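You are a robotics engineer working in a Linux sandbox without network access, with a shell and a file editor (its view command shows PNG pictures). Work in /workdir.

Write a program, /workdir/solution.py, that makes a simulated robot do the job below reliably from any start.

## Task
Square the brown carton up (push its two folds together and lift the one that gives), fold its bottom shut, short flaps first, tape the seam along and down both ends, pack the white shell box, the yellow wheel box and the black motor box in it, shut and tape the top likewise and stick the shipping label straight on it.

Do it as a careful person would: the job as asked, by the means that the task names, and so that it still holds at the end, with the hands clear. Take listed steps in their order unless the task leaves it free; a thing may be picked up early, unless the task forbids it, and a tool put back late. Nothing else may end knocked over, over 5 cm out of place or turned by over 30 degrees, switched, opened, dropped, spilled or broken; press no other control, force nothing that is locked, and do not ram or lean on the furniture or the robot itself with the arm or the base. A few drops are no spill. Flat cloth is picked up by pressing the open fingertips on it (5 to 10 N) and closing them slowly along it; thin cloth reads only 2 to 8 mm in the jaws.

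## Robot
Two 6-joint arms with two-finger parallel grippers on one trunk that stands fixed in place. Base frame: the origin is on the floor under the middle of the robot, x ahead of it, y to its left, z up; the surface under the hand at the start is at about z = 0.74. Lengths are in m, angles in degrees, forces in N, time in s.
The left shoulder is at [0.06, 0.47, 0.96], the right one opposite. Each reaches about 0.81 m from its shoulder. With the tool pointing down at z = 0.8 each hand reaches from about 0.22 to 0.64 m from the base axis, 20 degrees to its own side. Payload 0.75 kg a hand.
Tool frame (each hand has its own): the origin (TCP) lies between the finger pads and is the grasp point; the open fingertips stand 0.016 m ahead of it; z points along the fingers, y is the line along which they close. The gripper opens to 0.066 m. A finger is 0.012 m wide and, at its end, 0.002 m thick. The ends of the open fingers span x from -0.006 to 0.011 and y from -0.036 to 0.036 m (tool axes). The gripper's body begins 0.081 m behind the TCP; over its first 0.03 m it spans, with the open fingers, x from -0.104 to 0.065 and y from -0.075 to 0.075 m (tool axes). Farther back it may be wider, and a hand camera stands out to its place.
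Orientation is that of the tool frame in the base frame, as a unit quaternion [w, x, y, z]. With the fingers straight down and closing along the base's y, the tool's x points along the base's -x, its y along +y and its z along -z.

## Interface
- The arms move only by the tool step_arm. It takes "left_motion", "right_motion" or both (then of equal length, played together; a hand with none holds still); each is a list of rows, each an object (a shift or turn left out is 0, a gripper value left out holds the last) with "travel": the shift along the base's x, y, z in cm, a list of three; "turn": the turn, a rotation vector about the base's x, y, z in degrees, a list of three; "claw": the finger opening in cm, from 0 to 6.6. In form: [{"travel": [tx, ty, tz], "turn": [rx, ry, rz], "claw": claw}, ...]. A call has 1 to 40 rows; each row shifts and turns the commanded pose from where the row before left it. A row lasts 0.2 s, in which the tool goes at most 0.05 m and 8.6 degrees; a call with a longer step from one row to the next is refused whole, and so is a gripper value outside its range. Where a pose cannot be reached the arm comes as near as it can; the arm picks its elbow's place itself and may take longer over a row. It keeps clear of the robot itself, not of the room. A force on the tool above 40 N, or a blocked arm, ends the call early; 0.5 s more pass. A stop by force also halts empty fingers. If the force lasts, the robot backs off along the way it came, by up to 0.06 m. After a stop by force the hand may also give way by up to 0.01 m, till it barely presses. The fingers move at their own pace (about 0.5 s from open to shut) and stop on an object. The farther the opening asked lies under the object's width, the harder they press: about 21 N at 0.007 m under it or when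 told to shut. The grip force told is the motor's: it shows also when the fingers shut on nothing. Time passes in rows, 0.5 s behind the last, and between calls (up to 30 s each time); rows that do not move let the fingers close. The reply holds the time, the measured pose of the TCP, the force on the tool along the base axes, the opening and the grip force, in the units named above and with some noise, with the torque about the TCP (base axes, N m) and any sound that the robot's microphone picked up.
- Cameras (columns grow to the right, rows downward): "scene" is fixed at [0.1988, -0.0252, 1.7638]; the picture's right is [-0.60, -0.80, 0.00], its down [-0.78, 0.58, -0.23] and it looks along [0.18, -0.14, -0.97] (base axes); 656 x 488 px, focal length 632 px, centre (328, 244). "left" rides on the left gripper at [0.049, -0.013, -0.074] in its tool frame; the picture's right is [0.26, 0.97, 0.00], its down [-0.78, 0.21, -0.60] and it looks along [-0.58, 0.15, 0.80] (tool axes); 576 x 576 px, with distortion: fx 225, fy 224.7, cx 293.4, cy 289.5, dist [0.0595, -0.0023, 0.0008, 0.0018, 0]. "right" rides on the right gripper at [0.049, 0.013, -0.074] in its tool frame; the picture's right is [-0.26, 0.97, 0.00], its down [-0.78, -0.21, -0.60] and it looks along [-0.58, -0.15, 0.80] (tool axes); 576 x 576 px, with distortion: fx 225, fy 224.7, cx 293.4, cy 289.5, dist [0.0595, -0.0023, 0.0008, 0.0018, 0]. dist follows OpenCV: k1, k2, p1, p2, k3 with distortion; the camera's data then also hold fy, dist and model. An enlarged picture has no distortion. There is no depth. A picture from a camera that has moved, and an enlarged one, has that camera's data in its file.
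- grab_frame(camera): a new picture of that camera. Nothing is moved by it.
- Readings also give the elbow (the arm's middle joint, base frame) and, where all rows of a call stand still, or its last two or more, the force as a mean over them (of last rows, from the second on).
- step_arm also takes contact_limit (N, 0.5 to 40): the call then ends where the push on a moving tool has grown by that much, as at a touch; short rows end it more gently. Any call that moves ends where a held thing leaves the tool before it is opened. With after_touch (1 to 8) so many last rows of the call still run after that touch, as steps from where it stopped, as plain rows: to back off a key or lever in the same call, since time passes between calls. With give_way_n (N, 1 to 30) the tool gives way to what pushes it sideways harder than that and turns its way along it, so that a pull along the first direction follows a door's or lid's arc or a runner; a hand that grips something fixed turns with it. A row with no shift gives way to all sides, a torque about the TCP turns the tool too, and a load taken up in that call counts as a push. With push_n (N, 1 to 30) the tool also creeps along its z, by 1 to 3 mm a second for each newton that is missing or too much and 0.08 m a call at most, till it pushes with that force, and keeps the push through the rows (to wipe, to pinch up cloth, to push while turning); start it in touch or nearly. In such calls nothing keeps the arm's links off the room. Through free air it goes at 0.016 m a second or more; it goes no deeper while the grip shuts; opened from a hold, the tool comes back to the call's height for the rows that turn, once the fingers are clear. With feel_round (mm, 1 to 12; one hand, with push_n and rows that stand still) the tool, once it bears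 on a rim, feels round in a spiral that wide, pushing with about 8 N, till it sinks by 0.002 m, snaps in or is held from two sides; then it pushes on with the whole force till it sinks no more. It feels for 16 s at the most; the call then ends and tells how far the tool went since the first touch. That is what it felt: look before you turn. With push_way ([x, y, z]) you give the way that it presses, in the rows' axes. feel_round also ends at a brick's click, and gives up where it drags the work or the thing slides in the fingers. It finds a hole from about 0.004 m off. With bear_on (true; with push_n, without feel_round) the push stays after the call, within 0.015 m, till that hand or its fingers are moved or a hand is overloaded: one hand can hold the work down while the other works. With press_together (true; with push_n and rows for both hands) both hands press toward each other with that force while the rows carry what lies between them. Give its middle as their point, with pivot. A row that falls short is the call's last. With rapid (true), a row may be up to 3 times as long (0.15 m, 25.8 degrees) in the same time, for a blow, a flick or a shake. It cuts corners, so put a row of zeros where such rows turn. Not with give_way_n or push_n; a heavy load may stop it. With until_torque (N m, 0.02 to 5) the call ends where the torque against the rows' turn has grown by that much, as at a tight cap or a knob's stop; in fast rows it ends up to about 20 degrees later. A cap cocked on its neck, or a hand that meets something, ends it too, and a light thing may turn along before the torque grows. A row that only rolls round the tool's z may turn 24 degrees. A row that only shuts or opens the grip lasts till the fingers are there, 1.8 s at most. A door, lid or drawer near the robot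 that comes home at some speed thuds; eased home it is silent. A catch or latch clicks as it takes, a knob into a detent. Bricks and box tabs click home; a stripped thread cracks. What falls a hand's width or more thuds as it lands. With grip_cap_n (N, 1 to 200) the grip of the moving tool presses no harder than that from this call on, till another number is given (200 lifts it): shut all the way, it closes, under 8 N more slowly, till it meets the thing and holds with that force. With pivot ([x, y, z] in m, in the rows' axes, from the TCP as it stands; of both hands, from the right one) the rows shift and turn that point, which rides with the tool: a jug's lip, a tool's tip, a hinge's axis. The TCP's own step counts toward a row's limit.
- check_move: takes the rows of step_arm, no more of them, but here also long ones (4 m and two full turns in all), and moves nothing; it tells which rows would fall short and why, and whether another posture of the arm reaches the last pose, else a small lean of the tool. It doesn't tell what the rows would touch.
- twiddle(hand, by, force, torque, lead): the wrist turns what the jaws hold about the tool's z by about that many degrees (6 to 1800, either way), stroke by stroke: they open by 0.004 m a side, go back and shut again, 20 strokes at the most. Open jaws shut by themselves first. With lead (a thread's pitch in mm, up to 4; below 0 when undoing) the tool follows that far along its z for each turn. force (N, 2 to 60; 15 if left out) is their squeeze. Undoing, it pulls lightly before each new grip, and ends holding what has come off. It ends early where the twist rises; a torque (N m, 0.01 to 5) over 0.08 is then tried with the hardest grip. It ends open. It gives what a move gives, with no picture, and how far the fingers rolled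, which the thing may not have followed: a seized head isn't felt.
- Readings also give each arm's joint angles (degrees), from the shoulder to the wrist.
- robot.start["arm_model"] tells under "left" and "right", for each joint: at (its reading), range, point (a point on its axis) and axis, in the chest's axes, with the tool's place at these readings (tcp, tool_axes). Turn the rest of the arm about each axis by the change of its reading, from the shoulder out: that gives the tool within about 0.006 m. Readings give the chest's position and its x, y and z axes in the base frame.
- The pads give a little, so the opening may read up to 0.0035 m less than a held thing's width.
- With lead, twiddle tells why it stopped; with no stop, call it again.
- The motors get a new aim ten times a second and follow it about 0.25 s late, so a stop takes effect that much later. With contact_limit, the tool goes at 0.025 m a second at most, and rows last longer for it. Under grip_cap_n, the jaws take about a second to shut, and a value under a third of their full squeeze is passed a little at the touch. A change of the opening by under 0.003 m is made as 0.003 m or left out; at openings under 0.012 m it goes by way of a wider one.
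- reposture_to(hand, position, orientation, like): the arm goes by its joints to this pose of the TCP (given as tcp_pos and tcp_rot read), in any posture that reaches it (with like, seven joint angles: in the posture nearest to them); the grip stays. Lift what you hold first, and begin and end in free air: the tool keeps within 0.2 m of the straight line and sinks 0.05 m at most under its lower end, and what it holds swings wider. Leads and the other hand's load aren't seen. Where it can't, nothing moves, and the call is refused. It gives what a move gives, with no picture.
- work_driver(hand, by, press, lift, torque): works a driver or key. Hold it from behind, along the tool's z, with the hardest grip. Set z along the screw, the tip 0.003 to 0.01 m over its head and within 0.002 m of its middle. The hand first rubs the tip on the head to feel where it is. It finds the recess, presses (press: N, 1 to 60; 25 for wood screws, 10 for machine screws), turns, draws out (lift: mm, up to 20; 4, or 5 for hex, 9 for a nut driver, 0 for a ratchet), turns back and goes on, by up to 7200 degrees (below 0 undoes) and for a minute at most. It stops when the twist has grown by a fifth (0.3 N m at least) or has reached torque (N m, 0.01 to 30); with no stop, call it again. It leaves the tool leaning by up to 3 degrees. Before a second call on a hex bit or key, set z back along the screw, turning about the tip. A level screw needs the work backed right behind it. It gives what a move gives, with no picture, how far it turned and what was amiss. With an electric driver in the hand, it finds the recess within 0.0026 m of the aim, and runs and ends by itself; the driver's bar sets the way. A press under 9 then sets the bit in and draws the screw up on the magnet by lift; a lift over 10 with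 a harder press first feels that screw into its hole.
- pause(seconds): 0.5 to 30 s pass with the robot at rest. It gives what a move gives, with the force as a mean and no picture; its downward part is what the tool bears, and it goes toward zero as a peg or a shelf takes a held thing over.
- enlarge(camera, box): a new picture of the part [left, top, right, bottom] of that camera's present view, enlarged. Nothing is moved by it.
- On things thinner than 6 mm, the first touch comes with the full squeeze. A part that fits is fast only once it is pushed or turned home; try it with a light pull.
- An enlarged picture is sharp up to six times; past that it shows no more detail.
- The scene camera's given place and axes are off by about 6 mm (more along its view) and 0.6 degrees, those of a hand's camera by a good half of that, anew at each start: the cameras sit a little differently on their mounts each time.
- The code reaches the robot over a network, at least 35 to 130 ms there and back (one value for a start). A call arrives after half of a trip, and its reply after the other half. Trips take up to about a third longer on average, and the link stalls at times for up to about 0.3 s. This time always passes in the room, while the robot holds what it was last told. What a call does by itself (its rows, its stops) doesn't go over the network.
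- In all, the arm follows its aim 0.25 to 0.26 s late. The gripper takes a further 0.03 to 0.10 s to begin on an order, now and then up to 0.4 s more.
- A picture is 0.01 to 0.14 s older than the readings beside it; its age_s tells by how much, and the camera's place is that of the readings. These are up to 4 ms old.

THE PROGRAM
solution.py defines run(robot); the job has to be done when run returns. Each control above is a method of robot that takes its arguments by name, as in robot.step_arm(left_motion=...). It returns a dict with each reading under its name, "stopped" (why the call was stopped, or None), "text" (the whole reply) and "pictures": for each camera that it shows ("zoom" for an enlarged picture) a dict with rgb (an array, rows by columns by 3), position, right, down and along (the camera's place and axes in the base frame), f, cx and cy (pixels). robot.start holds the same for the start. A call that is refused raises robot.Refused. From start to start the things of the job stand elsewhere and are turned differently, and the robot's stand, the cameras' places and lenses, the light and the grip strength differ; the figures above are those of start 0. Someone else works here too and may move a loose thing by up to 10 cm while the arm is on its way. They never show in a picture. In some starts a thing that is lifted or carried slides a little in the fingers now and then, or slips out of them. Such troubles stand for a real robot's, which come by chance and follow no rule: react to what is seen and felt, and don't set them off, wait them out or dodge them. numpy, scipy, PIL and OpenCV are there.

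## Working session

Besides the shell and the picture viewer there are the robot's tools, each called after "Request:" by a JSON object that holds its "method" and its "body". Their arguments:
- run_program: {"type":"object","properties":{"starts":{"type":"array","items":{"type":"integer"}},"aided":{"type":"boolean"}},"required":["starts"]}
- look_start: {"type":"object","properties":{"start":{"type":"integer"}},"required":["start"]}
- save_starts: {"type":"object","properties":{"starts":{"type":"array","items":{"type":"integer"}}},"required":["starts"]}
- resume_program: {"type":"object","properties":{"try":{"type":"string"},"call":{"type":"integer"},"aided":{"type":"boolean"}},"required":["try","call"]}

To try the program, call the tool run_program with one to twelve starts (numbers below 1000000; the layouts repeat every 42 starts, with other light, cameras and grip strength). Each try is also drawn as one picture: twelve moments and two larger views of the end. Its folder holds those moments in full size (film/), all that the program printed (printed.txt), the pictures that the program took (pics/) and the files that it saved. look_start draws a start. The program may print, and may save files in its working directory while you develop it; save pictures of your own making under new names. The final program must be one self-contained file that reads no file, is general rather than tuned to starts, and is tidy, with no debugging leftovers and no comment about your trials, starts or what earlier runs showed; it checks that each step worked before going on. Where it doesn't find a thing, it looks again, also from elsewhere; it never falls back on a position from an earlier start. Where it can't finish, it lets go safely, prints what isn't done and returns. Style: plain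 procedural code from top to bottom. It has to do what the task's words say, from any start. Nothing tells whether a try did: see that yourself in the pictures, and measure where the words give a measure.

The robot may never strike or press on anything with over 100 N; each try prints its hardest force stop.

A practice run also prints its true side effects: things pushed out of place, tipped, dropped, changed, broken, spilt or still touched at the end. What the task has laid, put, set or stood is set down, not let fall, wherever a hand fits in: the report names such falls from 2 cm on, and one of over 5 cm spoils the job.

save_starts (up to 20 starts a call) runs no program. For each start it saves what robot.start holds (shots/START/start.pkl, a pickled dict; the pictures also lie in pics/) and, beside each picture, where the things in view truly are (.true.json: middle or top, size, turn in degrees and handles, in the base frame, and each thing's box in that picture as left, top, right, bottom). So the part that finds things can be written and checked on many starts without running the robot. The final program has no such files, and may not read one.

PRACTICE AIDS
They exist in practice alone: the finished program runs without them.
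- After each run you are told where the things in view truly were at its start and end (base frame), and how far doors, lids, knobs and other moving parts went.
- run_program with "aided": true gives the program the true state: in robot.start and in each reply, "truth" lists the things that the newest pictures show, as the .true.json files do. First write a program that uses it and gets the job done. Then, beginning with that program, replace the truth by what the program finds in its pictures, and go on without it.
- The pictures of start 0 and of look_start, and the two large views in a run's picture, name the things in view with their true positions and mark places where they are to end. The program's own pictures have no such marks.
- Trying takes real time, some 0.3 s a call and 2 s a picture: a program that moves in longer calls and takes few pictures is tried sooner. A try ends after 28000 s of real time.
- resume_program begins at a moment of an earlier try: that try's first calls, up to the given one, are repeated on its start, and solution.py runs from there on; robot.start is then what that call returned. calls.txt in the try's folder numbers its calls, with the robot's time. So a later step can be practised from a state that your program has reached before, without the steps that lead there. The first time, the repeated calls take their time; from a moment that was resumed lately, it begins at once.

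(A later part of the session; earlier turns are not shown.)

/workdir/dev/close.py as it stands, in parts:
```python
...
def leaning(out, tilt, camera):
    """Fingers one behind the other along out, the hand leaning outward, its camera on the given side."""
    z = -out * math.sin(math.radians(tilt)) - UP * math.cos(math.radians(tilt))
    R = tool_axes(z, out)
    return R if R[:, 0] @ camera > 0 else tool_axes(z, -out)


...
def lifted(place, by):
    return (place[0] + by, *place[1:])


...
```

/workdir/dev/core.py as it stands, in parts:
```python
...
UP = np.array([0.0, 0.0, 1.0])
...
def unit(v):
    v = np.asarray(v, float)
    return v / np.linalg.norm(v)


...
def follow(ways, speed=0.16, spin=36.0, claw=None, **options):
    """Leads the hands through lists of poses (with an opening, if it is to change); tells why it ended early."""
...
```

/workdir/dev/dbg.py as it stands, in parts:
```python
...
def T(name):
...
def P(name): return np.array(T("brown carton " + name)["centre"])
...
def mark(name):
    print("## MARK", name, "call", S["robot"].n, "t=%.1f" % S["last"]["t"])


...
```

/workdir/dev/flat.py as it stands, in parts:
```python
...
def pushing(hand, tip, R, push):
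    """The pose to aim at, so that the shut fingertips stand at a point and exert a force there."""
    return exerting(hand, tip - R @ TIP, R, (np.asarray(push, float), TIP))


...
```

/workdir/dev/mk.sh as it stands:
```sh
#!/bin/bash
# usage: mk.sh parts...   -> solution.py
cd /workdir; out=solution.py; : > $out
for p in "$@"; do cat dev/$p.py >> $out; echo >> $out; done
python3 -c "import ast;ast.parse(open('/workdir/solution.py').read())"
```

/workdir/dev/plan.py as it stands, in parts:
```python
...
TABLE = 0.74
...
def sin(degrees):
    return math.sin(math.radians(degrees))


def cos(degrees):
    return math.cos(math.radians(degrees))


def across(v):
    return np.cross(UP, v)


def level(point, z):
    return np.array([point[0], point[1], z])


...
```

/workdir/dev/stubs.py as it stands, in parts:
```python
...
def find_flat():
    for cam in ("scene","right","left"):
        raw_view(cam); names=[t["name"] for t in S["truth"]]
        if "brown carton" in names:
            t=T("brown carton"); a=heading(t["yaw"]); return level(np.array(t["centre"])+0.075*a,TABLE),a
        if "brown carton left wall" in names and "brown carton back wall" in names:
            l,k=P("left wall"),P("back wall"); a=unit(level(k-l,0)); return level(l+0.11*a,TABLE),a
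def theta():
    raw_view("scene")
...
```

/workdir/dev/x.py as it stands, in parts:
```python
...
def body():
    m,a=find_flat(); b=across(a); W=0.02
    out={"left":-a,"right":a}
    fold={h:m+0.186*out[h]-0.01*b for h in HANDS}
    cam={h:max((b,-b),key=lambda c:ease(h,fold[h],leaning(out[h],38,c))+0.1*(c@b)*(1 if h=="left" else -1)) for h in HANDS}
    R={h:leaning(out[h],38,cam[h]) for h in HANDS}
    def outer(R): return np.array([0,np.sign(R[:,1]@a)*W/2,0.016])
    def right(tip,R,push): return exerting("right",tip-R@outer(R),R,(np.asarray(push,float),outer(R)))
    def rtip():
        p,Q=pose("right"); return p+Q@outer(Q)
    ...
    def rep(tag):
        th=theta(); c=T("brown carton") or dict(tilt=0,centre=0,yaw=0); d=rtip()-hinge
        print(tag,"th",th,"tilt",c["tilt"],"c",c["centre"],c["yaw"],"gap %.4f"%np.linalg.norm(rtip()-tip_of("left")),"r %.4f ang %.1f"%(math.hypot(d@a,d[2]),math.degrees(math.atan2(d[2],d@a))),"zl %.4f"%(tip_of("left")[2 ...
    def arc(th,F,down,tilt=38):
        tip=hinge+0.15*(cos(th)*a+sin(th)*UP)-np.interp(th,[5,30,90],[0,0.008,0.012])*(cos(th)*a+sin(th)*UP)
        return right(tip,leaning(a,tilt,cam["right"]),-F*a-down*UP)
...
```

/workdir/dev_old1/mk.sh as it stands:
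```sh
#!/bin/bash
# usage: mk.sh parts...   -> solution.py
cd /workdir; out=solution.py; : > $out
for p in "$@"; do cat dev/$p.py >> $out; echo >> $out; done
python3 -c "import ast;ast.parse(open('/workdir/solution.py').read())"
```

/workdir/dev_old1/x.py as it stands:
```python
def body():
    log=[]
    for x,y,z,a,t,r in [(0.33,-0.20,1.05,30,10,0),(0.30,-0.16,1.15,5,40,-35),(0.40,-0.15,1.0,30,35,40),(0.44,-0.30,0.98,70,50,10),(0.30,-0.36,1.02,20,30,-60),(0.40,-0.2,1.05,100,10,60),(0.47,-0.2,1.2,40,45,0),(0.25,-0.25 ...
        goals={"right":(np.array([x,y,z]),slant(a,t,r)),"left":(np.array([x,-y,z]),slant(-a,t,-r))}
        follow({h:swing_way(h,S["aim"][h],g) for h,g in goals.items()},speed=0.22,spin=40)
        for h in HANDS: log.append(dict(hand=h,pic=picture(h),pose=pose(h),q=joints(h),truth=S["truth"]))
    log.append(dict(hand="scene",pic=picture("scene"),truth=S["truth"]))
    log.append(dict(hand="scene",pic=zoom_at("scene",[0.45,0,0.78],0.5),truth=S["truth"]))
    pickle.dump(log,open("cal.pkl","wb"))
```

```bash
cd /workdir; python3 - <<'EOF'
s=open('dev/stubs.py').read()
s=s.replace('''        if "brown carton left wall" in names and "brown carton back wall" in names:
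            l,k=P("left wall"),P("back wall"); a=unit(level(k-l,0)); return level(l+0.11*a,TABLE),a
''','''        print(cam,[n[13:] for n in names if "carton" in n])
        if all("brown carton back "+n in names for n in ("wall","top flap","bottom flap")):
            a=-across(unit(level(P("back top flap")-P("back bottom flap"),0))); return level(P("back wall")-0.075*a,TABLE),a
''')
open('dev/stubs.py','w').write(s)
EOF
sed -i 's/b=across(a); W=0.02/b=across(a); W=0.02; print(m,bearing(a))/' dev/x.py
bash dev/mk.sh core kin plan close cal boxes flat dbg stubs x; grep -o '"name": "[^"]*"' runs/066_start2/texts.txt | head -40; head -c 1500 runs/066_start2/texts.txt
```

```text
--- 81 grab_frame
taken
--- 82 grab_frame
taken
--- 83 grab_frame
taken
```

Request:
{"method": "resume_program", "body": {"try": "063_start2", "call": 80, "aided": true}}

```text
start 2: the program ran to its end; ended at 200 s after 44 calls; force stops 2, the hardest at 40 N; side effects: sold shell is still touched; sold wheels is still touched; sold motor is still touched; picture: runs/067_start2/film.png
truly, at the start (base frame, m): brown carton middle [0.361, -0.221, 0.742], turned -95.0 degrees; white shell box middle [0.459, -0.053, 0.774], turned -176.0 degrees; brown carton inside top [0.317, -0.217, 0.818], turned -95.0 degrees; yellow wheel box middle [0.319, -0.005, 0.755], turned -122.0 degrees; black motor box middle [0.43, 0.104, 0.758], turned 174.0 degrees; shipping label middle [0.535, 0.117, 0.815], turned -91.0 degrees; brown carton back top flap middle [0.435, -0.379, 0.751], turned to 0.0 degrees (shut 90.0, open 0.0); brown carton back wall middle [0.347, -0.37, 0.751], turned to 178.0 degrees (shut 90.0, open 0.0); brown carton back bottom flap middle [0.259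, -0.362, 0.751], turned to 0.0 degrees (shut 90.0, open 0.0); brown carton front top flap middle [0.45, -0.23, 0.742], turned to 0.0 degrees (shut 90.0, open 0.0); brown carton left top flap middle [0.449, -0.194, 0.748], turned to 0.0 degrees (shut 90.0, open 0.0); red tape gun middle [0.439, -0.599, 0.769], turned 7.0 degrees; brown carton left wall middle [0.365, -0.186, 0.748], turned to 2.0 degrees (shut 90.0, open 0.0); brown carton left bottom flap middle [0.28, -0.178, 0.748], turned to 0.0 degrees (shut 90.0, open 0.0); label feeder middle [0.573, 0.116, 0.777], turned -91.0 degrees; brown carton front bottom flap middle [0.273, -0.213, 0.742], turned to 0.0 degrees (shut 90.0, open 0.0)
truly, at the end (base frame, m): white shell box middle [0.064, 0.262, 0.867], turned 1.0 degrees; brown carton inside top [0.354, -0.03, 0.818], turned -98.0 degrees; yellow wheel box middle [0.106, 0.173, 0.848], turned 1.0 degrees; shipping label middle [0.535, 0.117, 0.815], turned -91.0 degrees; brown carton back wall middle [0.381, -0.157, 0.833], turned to 144.3 degrees (shut 90.0, open 0.0); brown carton left wall middle [0.405, 0.014, 0.789], turned to 35.7 degrees (shut 90.0, open 0.0); brown carton left bottom flap middle [0.321, 0.026, 0.789], turned to 0.0 degrees (shut 90.0, open 0.0); brown carton back bottom flap middle [0.293, -0.144, 0.833], turned to 0.0 degrees (shut 90.0, open 0.0); brown carton right wall middle [0.373, -0.206, 0.786], turned to 35.7 degrees (shut 90.0, open 0.0); brown carton right bottom flap middle [0.289, -0.194, 0.786], turned to -0.0 degrees (shut 90.0, open 0.0); brown carton back top flap middle [0.469, -0.169, 0.833], turned to 0.0 degrees (shut 90.0, open 0.0); brown carton right top flap middle [0.458, -0.218, 0.786], turned to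 -0.0 degrees (shut 90.0, open 0.0); brown carton left top flap middle [0.489, 0.001, 0.789], turned to 0.4 degrees (shut 90.0, open 0.0); label feeder middle [0.573, 0.116, 0.777], turned -91.0 degrees; brown carton front bottom flap middle [0.31, -0.023, 0.742], turned to 0.2 degrees (shut 90.0, open 0.0); red tote middle [0.425, 0.37, 0.754], turned -90.0 degrees
truly, parts that move: brown carton back top flap turns from 90 (shut) to 0 (open) degrees: 0 at the start, 0 to 0 on the way, 0 at the end; brown carton back wall turns from 90 (shut) to 0 (open) degrees: 178 at the start, 85.6 to 178 on the way, 144.3 at the end; brown carton back bottom flap turns from 90 (shut) to 0 (open) degrees: 0 at the start, 0 to 0 on the way, 0 at the end; brown carton front top flap turns from 90 (shut) to 0 (open) degrees: 0 at the start, 0 to 0.2 on the way, 0.2 at the end; brown carton left top flap turns from 90 (shut) to 0 (open) degrees: 0 at the start, 0 to 0.4 on the way, 0.4 at the end; brown carton left wall turns from 90 (shut) to 0 (open) degrees: 2 at the start, 2 to 94.4 on the way, 35.7 at the end; brown carton left bottom flap turns from 90 (shut) to 0 (open) degrees: 0 at the start, 0 to 0 on the way, 0 at the end; brown carton front bottom flap turns from 90 (shut) to 0 (open) degrees: 0 at the start, 0 to 0.2 on the way, 0.2 at the end
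 5. -4. -6.] 0.0203 
5 th 3.1 tilt 0 c [ 0.368 -0.123  0.742] -95.0 gap 0.3643 r 0.1472 ang 5.0 zl 0.0028 [-2. 11. -1.] [ 3. -9. -6.] 0.0211 
8 th 8.0 tilt 0 c [ 0.368 -0.123  0.742] -95.0 gap 0.3630 r 0.1473 ang 8.4 zl 0.0045 [-3. 17. -2.] [  2. -15.  -5.] 0.0217 
13 th 12.7 tilt 0 c [ 0.368 -0.123  0.742] -95.0 gap 0.3617 r 0.1471 ang 13.0 zl 0.0049 [-3. 19. -2.] [  2. -18.  -4.] 0.0219 
20 th 18.3 tilt 0 c [ 0.368 -0.123  0.742] -95.0 gap 0.3598 r 0.1454 ang 19.7 zl 0.0025 [1. 9. 5.] [  2. -12.  -3.] 0.0213 
30 th 27.7 tilt 0 c [ 0.368 -0.123  0.742] -95.0 gap 0.3543 r 0.1453 ang 29.6 zl 0.0019 [-0.  5.  8.] [ -2. -12.  -0.] 0.0211 
45 th 41.5 tilt 0 c [ 0.368 -0.123  0.742] -95.0 gap 0.3425 r 0.1443 ang 44.3 zl 0.0001 [-0.  3. 12.] [-1. -9. -0.] 0.0205 
60 th 57.3 tilt 0 c [ 0.368 -0.123  0.742] -95.0 gap 0.3236 r 0.1466 ang 60.1 zl 0.0000 [-0.  2. 10.] [ -2. -11.   7.] 0.0201 
75 th 73.1 tilt 0 c [ 0.368 -0.123  0.742] -95.0 gap 0.2983 r 0.1489 ang 75.8 zl 0.0001 [3. 0. 8.] [-2. -7. 11.] 0.0194 
90 th 87.8 tilt 1 c [ 0.374 -0.114  0.743] -95.0 gap 0.2707 r 0.1511 ang 90.0 zl 0.0000 [2. 3. 9.] [ -7. -14.  22.] 0.0194 
  !! call 112 stopped in row 2 (right hand): the force on the tool passed its limit at 40 N (the readings are from after the stop); the commanded pose is now the measured one
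100 th 90.5 tilt 0 c [ 0.377 -0.118  0.742] -95.0 gap 0.2693 r 0.1521 ang 92.2 zl 0.0001 [-2.  4.  5.] [2. 1. 5.] 0.0196 stopped in row 2 (right hand): the force on the tool passed its limit at 40 N (the readings are from after the stop); the commanded pose is now the measured one
## MARK 100 call 113 t=189.7
  !! call 114 stopped in row 2 (right hand): the force on the tool passed its limit at 40 N (the readings are from after the stop); the commanded pose is now the measured one
alone th 94.1 tilt 0 c [ 0.377 -0.118  0.742] -95.0 gap 0.3638 r 0.1528 ang 95.8 zl 0.0913 [ 6. -3. -2.] [-1. -1.  1.] 0.0199 
112 th 41.19999999999999 tilt 0 c [ 0.377 -0.118  0.742] -95.0 gap 0.3264 r 0.1379 ang 111.6 zl 0.0914 [ 5. -4. -4.] [-3. -4.  1.] 0.0199 
124 th 41.19999999999999 tilt 0 c [ 0.377 -0.118  0.742] -95.0 gap 0.3004 r 0.1380 ang 123.3 zl 0.0915 [ 5. -3. -4.] [-4. -4. -0.] 0.0199 
137 th 36.69999999999999 tilt 0 c [ 0.377 -0.118  0.742] -95.0 gap 0.2783 r 0.1362 ang 135.5 zl 0.0916 [ 5. -3. -3.] [-5. -5.  2.] 0.0201 
free th 35.69999999999999 tilt 0 c [ 0.377 -0.118  0.742] -95.0 gap 0.4087 r 0.1839 ang 82.8 zl 0.0918 [ 3. -3. -4.] [ 0. -0. -5.] 0.0199 
## END call 124
```

```bash
cd /workdir; python3 - <<'EOF'
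s=open('dev/x.py').read()
i=s.index("    def arc(th")
s=s[:i]+'''    radius=[0.149]
    def arc(th,F,down,tilt=38):
        tip=hinge+radius[0]*(cos(th)*a+sin(th)*UP)
        return right(tip,leaning(a,tilt,cam["right"]),-F*a-down*UP)
    def stop(th,F): return pushing("left",fold["left"]-0.003*a,leaning(-a,np.interp(th,[30,75],[38,45]),cam["left"]),F*a-6*UP)
    for part in (((2,3,0),(3,8,0),(5,14,0),(8,20,0),(13,20,1),(20,14,2),(30,9,3),(45,6,4)),((60,5,5),(75,5,6))):
        follow({"left":[stop(th,F) for th,F,down in part],"right":[arc(*p) for p in part]},speed=0.08); rep("%d"%part[-1][0])
    radius[0]=math.hypot((rtip()-hinge)@a,(rtip()-hinge)[2])
    follow({"left":[stop(91,4)],"right":[arc(91,4,16,34)]},speed=0.08); rep("91")
    mark("91")
    follow({"left":[pushing("left",fold["left"]-0.03*a+0.01*UP,R["left"],0*UP),pushing("left",fold["left"]-0.16*a+0.08*UP,R["left"],0*UP)]}); rep("alone")
    for th,F,down,tilt in ((100,3,16,30),(112,2,13,26),(124,1,10,22),(137,0,10,18)):
        follow({"right":[arc(th,F,down,tilt)]},speed=0.08); rep("%d"%th)
    follow({"right":[arc(th,0,0,20) for th in (125,110,95,88)]+[lifted(arc(88,0,0,20),0.04*UP+0.02*a)]},speed=0.1); rep("free")
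'''
s=s.replace('''c=T("brown carton") or dict(tilt=0,centre=0,yaw=0); d''','''c=T("brown carton front bottom flap"); d''').replace('''"tilt",c["tilt"],"c",c["centre"],c["yaw"],''','''c and c["centre"],''')
open('dev/x.py','w').write(s)
s=open('dev/stubs.py').read()
s=s.replace('''        print(cam,[n[13:] for n in names if "carton" in n])\n''','')
open('dev/stubs.py','w').write(s)
EOF
bash dev/mk.sh core kin plan close cal boxes flat dbg stubs x; head -8 runs/067_start2/printed.txt
```

```text
restored 066 call 83
scene ['inside', 'right bottom flap', 'back wall', 'back bottom flap', 'back top flap']
[ 0.361 -0.198  0.74 ] -95.48615642500432
None
table {'left': np.float64(0.7421443286360497), 'right': np.float64(0.7413047869181133)}
2 th 2.0 tilt 0 c [ 0.368 -0.123  0.742] -95.0 gap 0.3731 r 0.1498 ang 1.8 zl 0.0002 [-5. 11. 10.] [ 2. -2.  1.] 0.0199 
3 th 2.0 tilt 0 c [ 0.368 -0.123  0.742] -95.0 gap 0.3657 r 0.1473 ang 2.9 zl 0.0015 [-4.  7. -0.] [ 5. -4. -6.] 0.0203 
5 th 3.1 tilt 0 c [ 0.368 -0.123  0.742] -95.0 gap 0.3643 r 0.1472 ang 5.0 zl 0.0028 [-2. 11. -1.] [ 3. -9. -6.] 0.0211 
```

Request:
{"method": "resume_program", "body": {"try": "063_start2", "call": 80, "aided": true}}

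```text
start 2: the program ran to its end; ended at 191 s after 26 calls; force stops 0; side effects: sold shell is still touched; sold wheels is still touched; sold motor is still touched; picture: runs/068_start2/film.png
truly, at the start (base frame, m): brown carton middle [0.361, -0.221, 0.742], turned -95.0 degrees; white shell box middle [0.459, -0.053, 0.774], turned -176.0 degrees; brown carton inside top [0.317, -0.217, 0.818], turned -95.0 degrees; yellow wheel box middle [0.319, -0.005, 0.755], turned -122.0 degrees; black motor box middle [0.43, 0.104, 0.758], turned 174.0 degrees; shipping label middle [0.535, 0.117, 0.815], turned -91.0 degrees; brown carton back top flap middle [0.435, -0.379, 0.751], turned to 0.0 degrees (shut 90.0, open 0.0); brown carton back wall middle [0.347, -0.37, 0.751], turned to 178.0 degrees (shut 90.0, open 0.0); brown carton back bottom flap middle [0.259, -0.362, 0.751], turned to 0.0 degrees (shut 90.0, open 0.0); brown carton front top flap middle [0.45, -0.23, 0.742], turned to 0.0 degrees (shut 90.0, open 0.0); brown carton left top flap middle [0.449, -0.194, 0.748], turned to 0.0 degrees (shut 90.0, open 0.0); red tape gun middle [0.439, -0.599, 0.769], turned 7.0 degrees; brown carton left wall middle [0.365, -0.186, 0.748], turned to 2.0 degrees (shut 90.0, open 0.0); brown carton left bottom flap middle [0.28, -0.178, 0.748], turned to 0.0 degrees (shut 90.0, open 0.0); label feeder middle [0.573, 0.116, 0.777], turned -91.0 degrees; brown carton front bottom flap middle [0.273, -0.213, 0.742], turned to 0.0 degrees (shut 90.0, open 0.0)
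truly, at the end (base frame, m): white shell box middle [0.064, 0.262, 0.867], turned 1.0 degrees; yellow wheel box middle [0.106, 0.173, 0.848], turned 1.0 degrees; shipping label middle [0.535, 0.117, 0.815], turned -91.0 degrees; brown carton back wall middle [0.368, -0.16, 0.893], turned to 100.9 degrees (shut 90.0, open 0.0); brown carton back bottom flap middle [0.279, -0.153, 0.893], turned to 0.0 degrees (shut 90.0, open 0.0); brown carton right wall middle [0.361, -0.257, 0.817], turned to 79.1 degrees (shut 90.0, open 0.0); brown carton back top flap middle [0.457, -0.166, 0.893], turned to 0.0 degrees (shut 90.0, open 0.0); brown carton right bottom flap middle [0.276, -0.251, 0.817], turned to -0.0 degrees (shut 90.0, open 0.0); brown carton right top flap middle [0.445, -0.264, 0.817], turned to -0.0 degrees (shut 90.0, open 0.0); brown carton left wall middle [0.378, -0.034, 0.818], turned to 79.1 degrees (shut 90.0, open 0.0); label feeder middle [0.573, 0.116, 0.777], turned -91.0 degrees; brown carton left bottom flap middle [0.293, -0.028, 0.818], turned to 0.0 degrees (shut 90.0, open 0.0); red tote middle [0.425, 0.37, 0.754], turned -90.0 degrees; brown carton left top flap middle [0.462, -0.041, 0.818], turned to 0.0 degrees (shut 90.0, open 0.0); brown carton front bottom flap middle [0.282, -0.125, 0.742], turned to 0.2 degrees (shut 90.0, open 0.0); brown carton front top flap middle [0.459, -0.138, 0.742], turned to 0.2 degrees (shut 90.0, open 0.0)
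truly, parts that move: brown carton back top flap turns from 90 (shut) to 0 (open) degrees: 0 at the start, 0 to 0 on the way, 0 at the end; brown carton back wall turns from 90 (shut) to 0 (open) degrees: 178 at the start, 45 to 178 on the way, 100.9 at the end; brown carton back bottom flap turns from 90 (shut) to 0 (open) degrees: 0 at the start, 0 to 0 on the way, 0 at the end; brown carton front top flap turns from 90 (shut) to 0 (open) degrees: 0 at the start, 0 to 0.2 on the way, 0.2 at the end; brown carton left top flap turns from 90 (shut) to 0 (open) degrees: 0 at the start, 0 to 0 on the way, 0 at the end; brown carton left wall turns from 90 (shut) to 0 (open) degrees: 2 at the start, 2 to 135 on the way, 79.1 at the end; brown carton left bottom flap turns from 90 (shut) to 0 (open) degrees: 0 at the start, 0 to 0 on the way, 0 at the end; brown carton front bottom flap turns from 90 (shut) to 0 (open) degrees: 0 at the start, 0 to 0.2 on the way, 0.2 at the end
restored 066 call 83
[ 0.361 -0.198  0.74 ] -95.48615642500432
None
table {'left': np.float64(0.7421220334772396), 'right': np.float64(0.7411258486877492)}
45 th 41.3 [ 0.282 -0.107  0.743] gap 0.3429 r 0.1481 ang 44.4 zl 0.0004 [1. 2. 4.] [-0. -4. -4.] 0.0203 
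75 th 72.7 [ 0.282 -0.107  0.742] gap 0.2987 r 0.1500 ang 74.7 zl 0.0003 [2. 1. 5.] [-1. -5.  3.] 0.0199 
91 th 88.3 [ 0.282 -0.108  0.743] gap 0.2690 r 0.1513 ang 89.8 zl 0.0003 [0. 1. 5.] [-2. -6. 17.] 0.0188 
## MARK 91 call 94 t=181.1
alone th 88.3 [ 0.281 -0.108  0.742] gap 0.3869 r 0.1514 ang 90.3 zl 0.0769 [ 4. -3. -4.] [-0. -5. 18.] 0.0186 
100 th 97.4 [ 0.281 -0.107  0.742] gap 0.3649 r 0.1522 ang 99.1 zl 0.0767 [ 5. -4. -4.] [-0. -3. 16.] 0.0186 
112 th 110.2 [ 0.281 -0.108  0.742] gap 0.3315 r 0.1533 ang 111.7 zl 0.0768 [ 4. -3. -3.] [-1. -0. 12.] 0.0186 
124 th 128.2 [ 0.274 -0.126  0.742] gap 0.3045 r 0.1446 ang 123.8 zl 0.0769 [ 4. -4. -3.] [-2. -2.  4.] 0.0196 
137 th 135.0 [ 0.279 -0.115  0.742] gap 0.2786 r 0.1509 ang 134.2 zl 0.0770 [ 4. -2. -3.] [ -5. -10.  20.] 0.0199 
free th 79.1 [ 0.277 -0.125  0.742] gap 0.4230 r 0.1910 ang 82.2 zl 0.0774 [ 3. -2. -3.] [ 1.  1. -5.] 0.0199 
## END call 106
```

```bash
cd /workdir
for r in 022 040 041 044 055 057 060; do echo "=== $r"; sed -n '/^def body/,$p' runs/${r}_*/solution.py; done
```

```text
=== 022
def body():
    picture("scene")
    c=T("brown carton"); a=rot(UP,c["yaw"])[:,0]; b=np.cross(UP,a)
    def R(t): return tool_axes(b*cd(t)-UP*sd(t),-(b*sd(t)+UP*cd(t)))
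    go("right",[0.44,-0.06,1.02],R(92),speed=0.1)
    go("right",[0.44,-0.06,0.975],speed=0.05); show("down",["right"]); carton_state()
    grip("right",0.03); shift("right",[0,0,0.06]); go("right",[0.40,-0.26,1.10],DOWN); picture("scene"); carton_state(); mark("standing")
    for top in (125,145):
        c=T("brown carton"); a=rot(UP,c["yaw"])[:,0]; b=np.cross(UP,a); th=wall()
        def Rr(th): return tool_axes(-UP,-(a*sd(th)-b*cd(th)))
        pt={h:np.r_[P(h+" bottom flap")[:2],0.972] for h in HANDS}
        follow({h:[(pt[h]+0.07*UP,Rr(th))] for h in HANDS},claw={h:0.05 for h in HANDS})
        follow({h:[(pt[h],Rr(th))] for h in HANDS},speed=0.1); settle(pt)
        follow({h:[S["aim"][h]]*4 for h in HANDS},claw={h:0.0 for h in HANDS}); show("grip"); carton_state()
        follow({h:[(S["aim"][h][0],Rr(top))] for h in HANDS},spin=30); w=wall(); show("bent"); print(S["last"]["left_torque"],S["last"]["right_torque"]); carton_state()
        follow({h:[(S["aim"][h][0],Rr(top-45))] for h in HANDS},spin=30)
        follow({h:[S["aim"][h]]*4 for h in HANDS},claw={h:0.05 for h in HANDS})
        follow({h:[(pt[h]+0.07*UP,S["aim"][h][1])] for h in HANDS})
        print("RESULT",top,w,wall()); mark("bent")
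    picture("scene")

=== 040
def body():
    picture("scene")
    m,a,b,th=tube()
    m,X,Y,th=tube(); rim=m+0.917*UP
    out={"left":-X,"right":X}; R={"left":leaning(-X,28,Y),"right":leaning(X,22,-Y)}
    def short(h,angs): return flap_way(rim+0.108*out[h]+(-0.01*Y if h=="left" else 0.01*Y),out[h],R[h],0.04,angs)
    swing({h:lifted(short(h,[-8])[0],0.03*UP-0.0*out[h]) for h in HANDS}); st("above")
    follow({h:short(h,(-8,0,15,30,45,60,75,90,100)) for h in HANDS},speed=0.08); st("shorts"); settle(*HANDS); st("shorts2"); S["trim"]={h:np.zeros(3) for h in HANDS}
    follow({h:[lifted(w,0.004*UP) for w in short(h,(80,60,45))]+[lifted(short(h,[45])[0],0.05*UP+0.02*out[h])] for h in HANDS}); st("off"); mark("creased")
    r=0.04
    RR=slant(bearing(-X),42)
    def both(beta,gap=0.0):
        e,hh=r*sd(beta)-gap*cd(beta),r*cd(beta)+0.002+gap*sd(beta)
        e2,h2=0.05*sd(beta)-gap*cd(beta),0.05*cd(beta)+0.002+gap*sd(beta)
        return straddle(rim,X,Y,e,0.04,25,0.066,hh),(rim+(0.108-e2)*X-0.015*Y+h2*UP-0.016*RR[:,2],RR,0.012)
    l,rr=both(50,0.075)
    swing({"left":lifted(l,0.03*UP),"right":lifted(rr,0.0*UP)}); follow({"left":[l],"right":[rr]}); st("ready")
    W=[both(50,0.01)]+[both(bb) for bb in (60,75,90)]+[both(90,-0.006)]
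    follow({"left":[w[0] for w in W],"right":[w[1] for w in W]},speed=0.08); st("pressed"); settle("left"); st("pressed2"); picture("scene"); picture("right")
    for psi,w,ins in ((50,.066,.04),(68,.06,.042),(78,.05,.046),(80,.042,.05)):
        follow({"left":[straddle(rim,X,Y,r,ins,psi,w,-0.005)]},speed=0.05,spin=25); st("roll %d"%psi)
    picture("scene"); picture("right"); mark("flap1")

=== 041
def body():
    picture("scene")
    m,X,Y,th=tube(); rim=m+0.917*UP
    r=0.034; sg={"left":1,"right":-1}
    def pos(h,beta,gap,ins,psi,w=0.066):
        e,hh=r*sd(beta)-gap*cd(beta),r*cd(beta)+0.002+gap*sd(beta)
        return straddle(rim,sg[h]*X,sg[h]*Y,e,ins,psi,w,hh,tilt=50)
    swing({h:lifted(pos(h,50,0.06,0.035,15),0.03*UP) for h in HANDS}); st("ready")
    follow({h:[pos(h,50,0.03,0.035,15),pos(h,50,0.008,0.047,15),pos(h,65,0,0.048,18)] for h in HANDS},speed=0.1)
    lead({h:[pos(h,80,0,0.048,22),pos(h,90,0,0.048,30),pos(h,90,0,0.048,38)] for h in HANDS},speed=0.08); st("pressed")
    for psi,w in ((48,.066),(58,.066),(68,.066),(77,.064),(85,.058),(86,.054)):
        lead({h:[pos(h,90,0,0.048,psi,w)] for h in HANDS},speed=0.05,spin=25); st("roll %d"%psi)
    picture("scene"); picture("right"); mark("flap1"); print(S["trim"])
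    untrim(*HANDS)
    follow({h:[pos(h,90,0.004,0.05,70),lifted(pos(h,90,0.004,0.05,65),-0.07*sg[h]*X+0.035*UP)] for h in HANDS},speed=0.08); st("out"); picture("scene")
    S["robot"].pause(seconds=5); picture("scene"); st("later"); mark("half")

=== 044
def body():
    picture("scene")
    sg={"left":1,"right":-1}; xs={"left":-0.03,"right":0.0}; W={"left":0.066,"right":0.004}
    def pos(h,al,gap=0.0,r=0.052):
        o=sg[h]*Y; tip=rim+xs[h]*X+0.072*o+0.003*UP+r*(UP*cd(al)-o*sd(al))+(gap+0.002)*(o*cd(al)+UP*sd(al))
        return fingertip(tip,R[h],o,W[h])
    m,X,Y,th=tube(); rim=m+0.917*UP
    for h in ("right","left"):
        untrim(h); p=straddle(rim,sg[h]*X,sg[h]*Y,0.034,0.05,68,0.066,0.007,tilt=50)
        if h=="right":
            S["trim"]["left"]=S["trim"]["left"]*[0.2,0.2,1]-0.004*UP
            follow({"right":[p],"left":[S["aim"]["left"]]})
        follow({h:[p,lifted(p,-0.055*sg[h]*X+0.03*UP),straddle(rim,sg[h]*X,sg[h]*Y,-0.02,0.05,68,0.066,0.1,tilt=25)]},speed=0.1); picture("scene"); st("out")
        m,X,Y,th=tube(); rim=m+0.917*UP; brg=bearing(X); R={"left":slant(brg-50,42),"right":slant(brg+130,38)}
        swing({h:lifted(pos(h,20,0.025),0.05*UP)}); follow({h:[pos(h,20,0.02),pos(h,20,0.005)]}); st("ready")
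        for al in (30,45,60,75,90):
            lead({h:[pos(h,al)]},speed=0.06,gain=0.6); st("long %d"%al)
        S["trim"][h]=np.array([0,0,-0.015 if h=="right" else -0.04]); follow({h:[pos(h,90)]}); st("press")
    untrim("right"); shift("right",0.07*UP-0.04*Y); picture("scene"); st("held"); mark("held")
    h,u=np.array([0.389,-0.399,0.769])-0.094*heading(7)-0.018*heading(97),heading(7); g=h+0.048*u; g[2]=0.763
    RG=leaning(np.cross(UP,u),0,u); RG=rot(UP,12)@RG
    swing({"right":(g+0.2*UP,RG,0.05)}); reach("right",g+0.06*UP); go("right",g,speed=0.08); grip("right",0.0); picture("scene"); gs("grip"); mark("gripped")
    shift("right",0.03*UP,speed=0.05); go("right",[0.36,-0.45,1.06],speed=0.12); gs("lift"); mark("lifted")
    go("right",[0.42,-0.40,1.08],rot(UP,80)@RG); gs("yaw")
    go("right",[0.46,-0.38,1.1],rot(UP,160)@RG); gs("yaw")
    m,X,Y,th=tube(); rim=m+0.917*UP
    reposture("right",[0.50,-0.32,1.12],slant(25,90),True); picture("scene"); gs("hang"); print(joints("right")); mark("hang")

=== 055
def body():
    swing({"right":(np.array([0.3,-0.5,1.1]),DOWN)}); reposture("right",*S["aim"]["right"])
    picture("right")
    h,u=gun_lying(); g=h+0.048*u; g[2]=0.763
    RG=rot(UP,10)@leaning(np.cross(UP,u),0,u)
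    swing({"right":(g+0.2*UP,RG,0.05)}); reach("right",g+0.06*UP); go("right",g,speed=0.08); grip("right",0.0); gs("grip"); mark("gripped")
    grip("right",0.0,grip_cap_n=12); gs("light")
    u=pose("right")[1][:,0]*[1,1,0]
    for a in (15,30,42,50,60): go("right",g+0.195*(sd(a)*UP+(1-cd(a))*u),speed=0.08); gs("up %d"%a)
    shift("right",0.05*UP); gs("free"); picture("right")
    grip("right",0.0,grip_cap_n=200); gs("firm"); mark("hanging"); gun_fix()
    picture("scene"); m,X,Y,th=tube(); rim=m+0.917*UP
    swing({"right":(np.array([0.45,-0.42,1.08]),rot(UP,180)@RG)}); gs("yawed")
    swing({"right":gunpose(rim,X,0.17,0.0,20,y=-0.05)}); gl("near"); gun_fix()
    untrim("right"); go("right",*gunpose(rim,X,0.14,-0.045,42)); gl("ready"); mark("ready")
    zoom_at("scene",rim+0.14*X,0.4); picture("right"); picture("left")

=== 057
def body():
    picture("scene")
    m,X,Y,th=tube(); rim=m+0.917*UP; brg=bearing(X)
    def roll(x,h,phi,a,F,tag="",quiet=False):
        go("right",*gunpose(rim,X,x,h,phi,(-F*sd(a),-F*cd(a))),speed=0.06)
        if not quiet: gl(tag or "%.0f,%.0f"%(1000*x,1000*h))
    roll(0.126,-0.05,42,90,0,quiet=True)
    for F in (3,6): roll(0.123,-0.05,42,90,F,quiet=F<6)
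    for h in (-0.02,0.0): roll(0.123,h,42,90,6)
    roll(0.121,0.012,42,90,5)
    roll(0.113,0.02,38,90,3)
    roll(0.104,0.022,25,90,0)
    roll(0.102,0.018,10,0,0)
    roll(0.100,0.014,0,0,12)
    mark("over")
    for x in (0.06,0.02): roll(x,0.014,-10,0,12)
    mark("top"); zoom_at("scene",rim+0.05*X,0.3)
    RL=slant(brg-50,42); S["trim"]["left"]=np.zeros(3)
    follow({"left":[lifted(S["aim"]["left"],0.025*UP)]})
    tip=rim+0.0*X+0.055*Y+0.003*UP-0.016*RL[:,2]
    follow({"left":[(tip+0.025*UP,RL,0.004),(tip,RL)]}); S["trim"]["left"]=-0.04*UP; follow({"left":[(tip,RL)]}); st("l on")
    for x in (-0.04,-0.1): roll(x,0.014,-15,0,12)
    mark("end")
    roll(-0.111,0.014,-25,0,8)
    roll(-0.122,0.012,-35,-45,3)
    roll(-0.127,0.0,-50,-90,0)
    roll(-0.123,-0.006,-58,-90,6)
    for h in (-0.03,-0.055): roll(-0.123,h,-58,-90,6)
    mark("down"); zoom_at("scene",rim-0.02*X,0.3)
    for phi in (-48,-40,-32,-24): roll(-0.123,-0.055,phi,-90,5)
    mark("tipped"); zoom_at("scene",rim-0.02*X,0.3)

=== 060
def body():
    picture("scene")
    m,X,Y,th=tube(); rim=m+0.917*UP; brg=bearing(X)
    def roller():
        p,R=pose("right"); return p+R@S["gun"][0]
    def plumb():
        p,R=pose("right"); r,G,com=S["gun"]
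        lean=math.degrees(math.asin((R@G[:,0])@Y)); Q=rot(G[:,1],lean)
        if abs((R@Q@G[:,0])@Y)>abs((R@G[:,0])@Y): Q=Q.T
        if (Q@G)[2,0]<math.sin(math.radians(46.1)): S["gun"]=(Q@r,Q@G,Q@com)
    def roll(x,h,phi,a,F,tag="",quiet=False,fix=(),y=0.0,top=False):
        P=gunpose(rim,X,x,h,phi,(-F*sd(a),-F*cd(a)),y=y)
        go("right",*P,speed=0.06)
        for i in range(2):
            e=roller()-(rim+x*X+h*UP+y*Y); e=sum((d*(d@e) for d in fix),np.zeros(3))
            if np.linalg.norm(e)<0.004: break
            S["trim"]["right"]=S["trim"]["right"]-0.8*e; go("right",*P,speed=0.06)
        if top:
            plumb(); S["trim"]["right"]=S["trim"]["right"]-0.7*Y*((roller()-rim)@Y-y)
        if not quiet: gl(tag or "%.0f,%.0f"%(1000*x,1000*h))
    for x in (0.09,0.07,0.045): roll(x,0.014,-10,0,12,top=True,y=0.001)
    RL=slant(brg-50,42); S["trim"]["left"]=np.zeros(3)
    follow({"left":[lifted(S["aim"]["left"],0.025*UP),lifted(S["aim"]["left"],0.04*UP+0.07*Y+0.02*X)]})
    for x in (0.01,-0.03,-0.07): roll(x,0.014,-12,0,12,top=True,y=0.001)
    roll(-0.097,0.014,-25,0,11,top=True,y=0.001)
    mark("end"); zoom_at("scene",rim,0.3)
    RL=slant(brg-52,44)
    tip=rim+0.015*X+0.052*Y+0.003*UP-0.016*RL[:,2]
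    follow({"left":[(tip+0.03*UP+0.04*Y,RL,0.004),(tip+0.02*UP,RL),(tip,RL)]}); go("left",*exerting("left",tip,RL,(-17*UP,np.array([0,0,0.016])))); st("l on"); gl("l on")
    roll(-0.106,0.020,-32,0,0)
    roll(-0.130,0.018,-45,0,0,fix=(X,UP,Y))
    roll(-0.131,-0.014,-58,0,0,fix=(X,UP,Y))
    roll(-0.121,-0.016,-58,-90,7)
    for h in (-0.035,-0.06): roll(-0.121,h,-58,-90,7)
    mark("down"); zoom_at("scene",rim-0.02*X,0.3)
    for phi in (-48,-40,-32,-24): roll(-0.121,-0.06,phi,-90,5)
    mark("tipped"); 
    untrim("right"); roll(-0.17,-0.04,-24,0,0,quiet=True); roll(-0.17,0.06,-24,0,0,quiet=True); roll(-0.1,0.1,0,0,0,y=-0.12); zoom_at("scene",rim-0.02*X,0.3)
    untrim("left"); follow({"left":[(tip+0.06*UP+0.03*Y,RL)]})
    swing({"left":(rim-0.2*X+0.04*Y+0.02*UP,slant(brg-15,50),0.066)}); picture("left"); st("end")
```

```bash
cd /workdir; for r in 020 021; do echo "=== $r"; sed -n '/^def body/,$p' runs/${r}_*/solution.py; cut -c1-220 runs/${r}_*/printed.txt | head -30; done
```

```text
=== 020
def body():
    picture("scene")
    c=T("brown carton"); a=rot(UP,c["yaw"])[:,0]; b=np.cross(UP,a)
    shift("left",[0,0.03,0.03]); go("left",[0.35,0.25,1.0],DOWN)
    def R(t): return tool_axes(b*cd(t)-UP*sd(t),-(b*sd(t)+UP*cd(t)))
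    e=P("back bottom flap")-0.038*b-0.035*a
    shift("right",[0,0,0.05])
    follow({"right":[(e+[-0.03,0,0.12],R(90)),(e-0.04*b+0.05*UP,R(35))]},claw={"right":0.06})
    reach("right",e-0.035*b+0.004*UP,R(25)); off=S["aim"]["right"][0]-pose("right")[0]
    go("right",e+0.012*b+off-0.002*UP,speed=0.08); show("at",["right"]); picture("right")
    grip("right",0.0); show("grip",["right"]); carton_state(); mark("grip")
    top=np.array([0.40,e[1],1.05])
    for f,t in ((0.25,35),(0.5,50),(0.75,65),(1,75)):
        p=e+0.012*b+(top-e)*[f*f,f,f]
        go("right",p,R(t),speed=0.12); show("up",["right"]); carton_state()
    picture("scene"); picture("right"); picture("left")
    print(P("front top flap"),P("back top flap"),P("back bottom flap"))

no saved aim
at             t=101.6 | r p=[ 0.273 -0.134  0.874] e=[-3  0 16] r=[0.2 2.1 1.2] F=[0.3 0.8 1.7] o=0.0601 
grip           t=103.2 | r p=[ 0.275 -0.135  0.873] e=[-2 -1 15] r=[0.4 2.2 0.9] F=[-0.8  0.6  2.3] o=0.0040 
     c=[0.399, -0.093, 0.747] yaw=-101.0 tilt=4 bW=133.9 bb=-10.4 bt=0.0 fb=0.2 lW=46.1 lb=-0.0 lt=-0.4 rW=46.1 rb=-1.0 rt=-0.0
## MARK grip call 12 t=103.2
up             t=104.4 | r p=[ 0.283 -0.143  0.921] e=[-2 -5  3] r=[-1.2  2.   0.7] F=[-0.4 -0.3 -3.9] o=0.0027 
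     c=[0.38, -0.09, 0.786] yaw=-101.0 tilt=20 bW=143.5 bb=-9.7 bt=0.0 fb=0.2 ft=4.0 lW=36.5 lb=-0.0 rW=36.5 rb=-1.0 rt=-0.0
up             t=105.5 | r p=[ 0.307 -0.139  0.964] e=[-4 -1  2] r=[-0.8  2.1  0.8] F=[ 1.   0.1 -3. ] o=0.0027 
     c=[0.375, -0.081, 0.819] yaw=-102.0 tilt=35 bW=150.5 bb=-9.6 bt=0.0 fb=0.2 ft=4.0 lW=29.5 lb=-0.0 rW=29.5 rb=-1.0 rt=-0.0
up             t=106.7 | r p=[ 0.348 -0.137  1.018] e=[-5  0 12] r=[0.9 1.8 1.2] F=[-2.5 -5.8 -2.1] o=0.0023 
     c=[0.342, -0.086, 0.856] yaw=-100.0 tilt=58 bW=141.4 bb=-4.2 bt=0.0 fb=0.2 ft=3.4 lW=38.6 lb=-0.0 lt=-1.4 rW=38.6 rb=-1.0 rt=-0.0
up             t=108.3 | r p=[ 0.409 -0.136  1.06 ] e=[-2  2 10] r=[0.6 2.1 1.1] F=[-5.8 -6.2 -4.9] o=0.0023 
     c=[0.327, -0.117, 0.898] yaw=-100.0 tilt=71 bW=121.2 bb=-2.7 bt=0.0 fb=0.2 lW=58.8 lb=-0.0 lt=-1.4 rW=58.8 rb=-1.0 rt=-0.0
## END call 19
Traceback (most recent call last):
  File "solution.py", line 314, in run
    body()
    ~~~~^^
  File "solution.py", line 336, in body
    print(P("front top flap"),P("back top flap"),P("back bottom flap"))
          ~^^^^^^^^^^^^^^^^^^
  File "solution.py", line 259, in P
    def P(name): return np.array(T("brown carton " + name)["centre"])
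                                 ~~~~~~~~~~~~~~~~~~~~~~~~~^^^^^^^^^^
TypeError: 'NoneType' object is not subscriptable
=== 021
def body():
    picture("scene")
    c=T("brown carton"); a=rot(UP,c["yaw"])[:,0]; b=np.cross(UP,a)
    def R(t): return tool_axes(b*cd(t)-UP*sd(t),-(b*sd(t)+UP*cd(t)))
    go("right",[0.45,-0.16,1.02],R(92),speed=0.1); show("turned",["right"]); carton_state()
    reach("right",[0.45,-0.16,0.982],speed=0.05); show("down",["right"]); carton_state()
    grip("right",0.03); picture("scene"); carton_state(); 
    shift("right",[0,0,0.06]); go("right",[0.40,-0.36,1.12]); picture("scene"); carton_state(); mark("standing")
    zoom_at("scene",[0.38,-0.15,0.9],0.35)
    for t in S["truth"]:
        if "bottom" in t["name"]: print(t["name"][13:],t["centre"],t["pivot"],t["axis"])

restored 020 call 64
turned         t=109.8 | r p=[ 0.447 -0.158  1.031] e=[-3  2 11] r=[0.8 2.  0.4] F=[-7.8 -5.6 -4.9] o=0.0023 
     c=[0.319, -0.131, 0.9] yaw=-98.0 tilt=89 bW=121.2 bb=-2.7 bt=0.0 fb=0.2 lW=58.8 lb=-0.0 lt=-1.4 rW=58.8 rb=-1.0 rt=-0.0
down           t=113.7 | r p=[ 0.45  -0.158  0.995] e=[0 0 0] r=[0. 0. 0.] F=[-4.  -4.2 -0.5] o=0.0023 stopped in row 1 (right hand): the force on the tool passed its limit at 40 N (the readings are from after the stop);
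     c=[0.312, -0.15, 0.891] yaw=-97.0 tilt=99 bW=118.3 bb=9.5 bt=2.7 fb=0.2 ft=0.2 lW=61.7 lb=-0.0 lt=-1.4 rW=61.7 rb=-2.0
     c=[0.307, -0.146, 0.891] yaw=-100.0 tilt=99 bW=118.5 bb=0.1 bt=1.6 fb=0.2 ft=0.2 lW=61.5 lb=-0.0 lt=-1.4 rW=61.5 rb=-1.3
     c=[0.307, -0.146, 0.891] yaw=-100.0 tilt=99 bW=118.5 bb=0.1 bt=1.6 fb=0.2 lb=-0.0 rW=61.5 rb=-1.3 rt=-0.2
## MARK standing call 75 t=117.8
right bottom flap [0.365, -0.278, 1.003] [0.357, -0.287, 0.967] [-0.77, 0.64, 0.0]
back bottom flap [0.445, -0.219, 0.974] [0.437, -0.229, 0.938] [-0.16, -0.94, 0.29]
front bottom flap [0.325, -0.123, 0.975] [0.317, -0.133, 0.938] [0.16, 0.94, -0.29]
left bottom flap [0.403, -0.067, 0.938] [0.395, -0.077, 0.902] [0.77, -0.64, 0.0]
## END call 77
```

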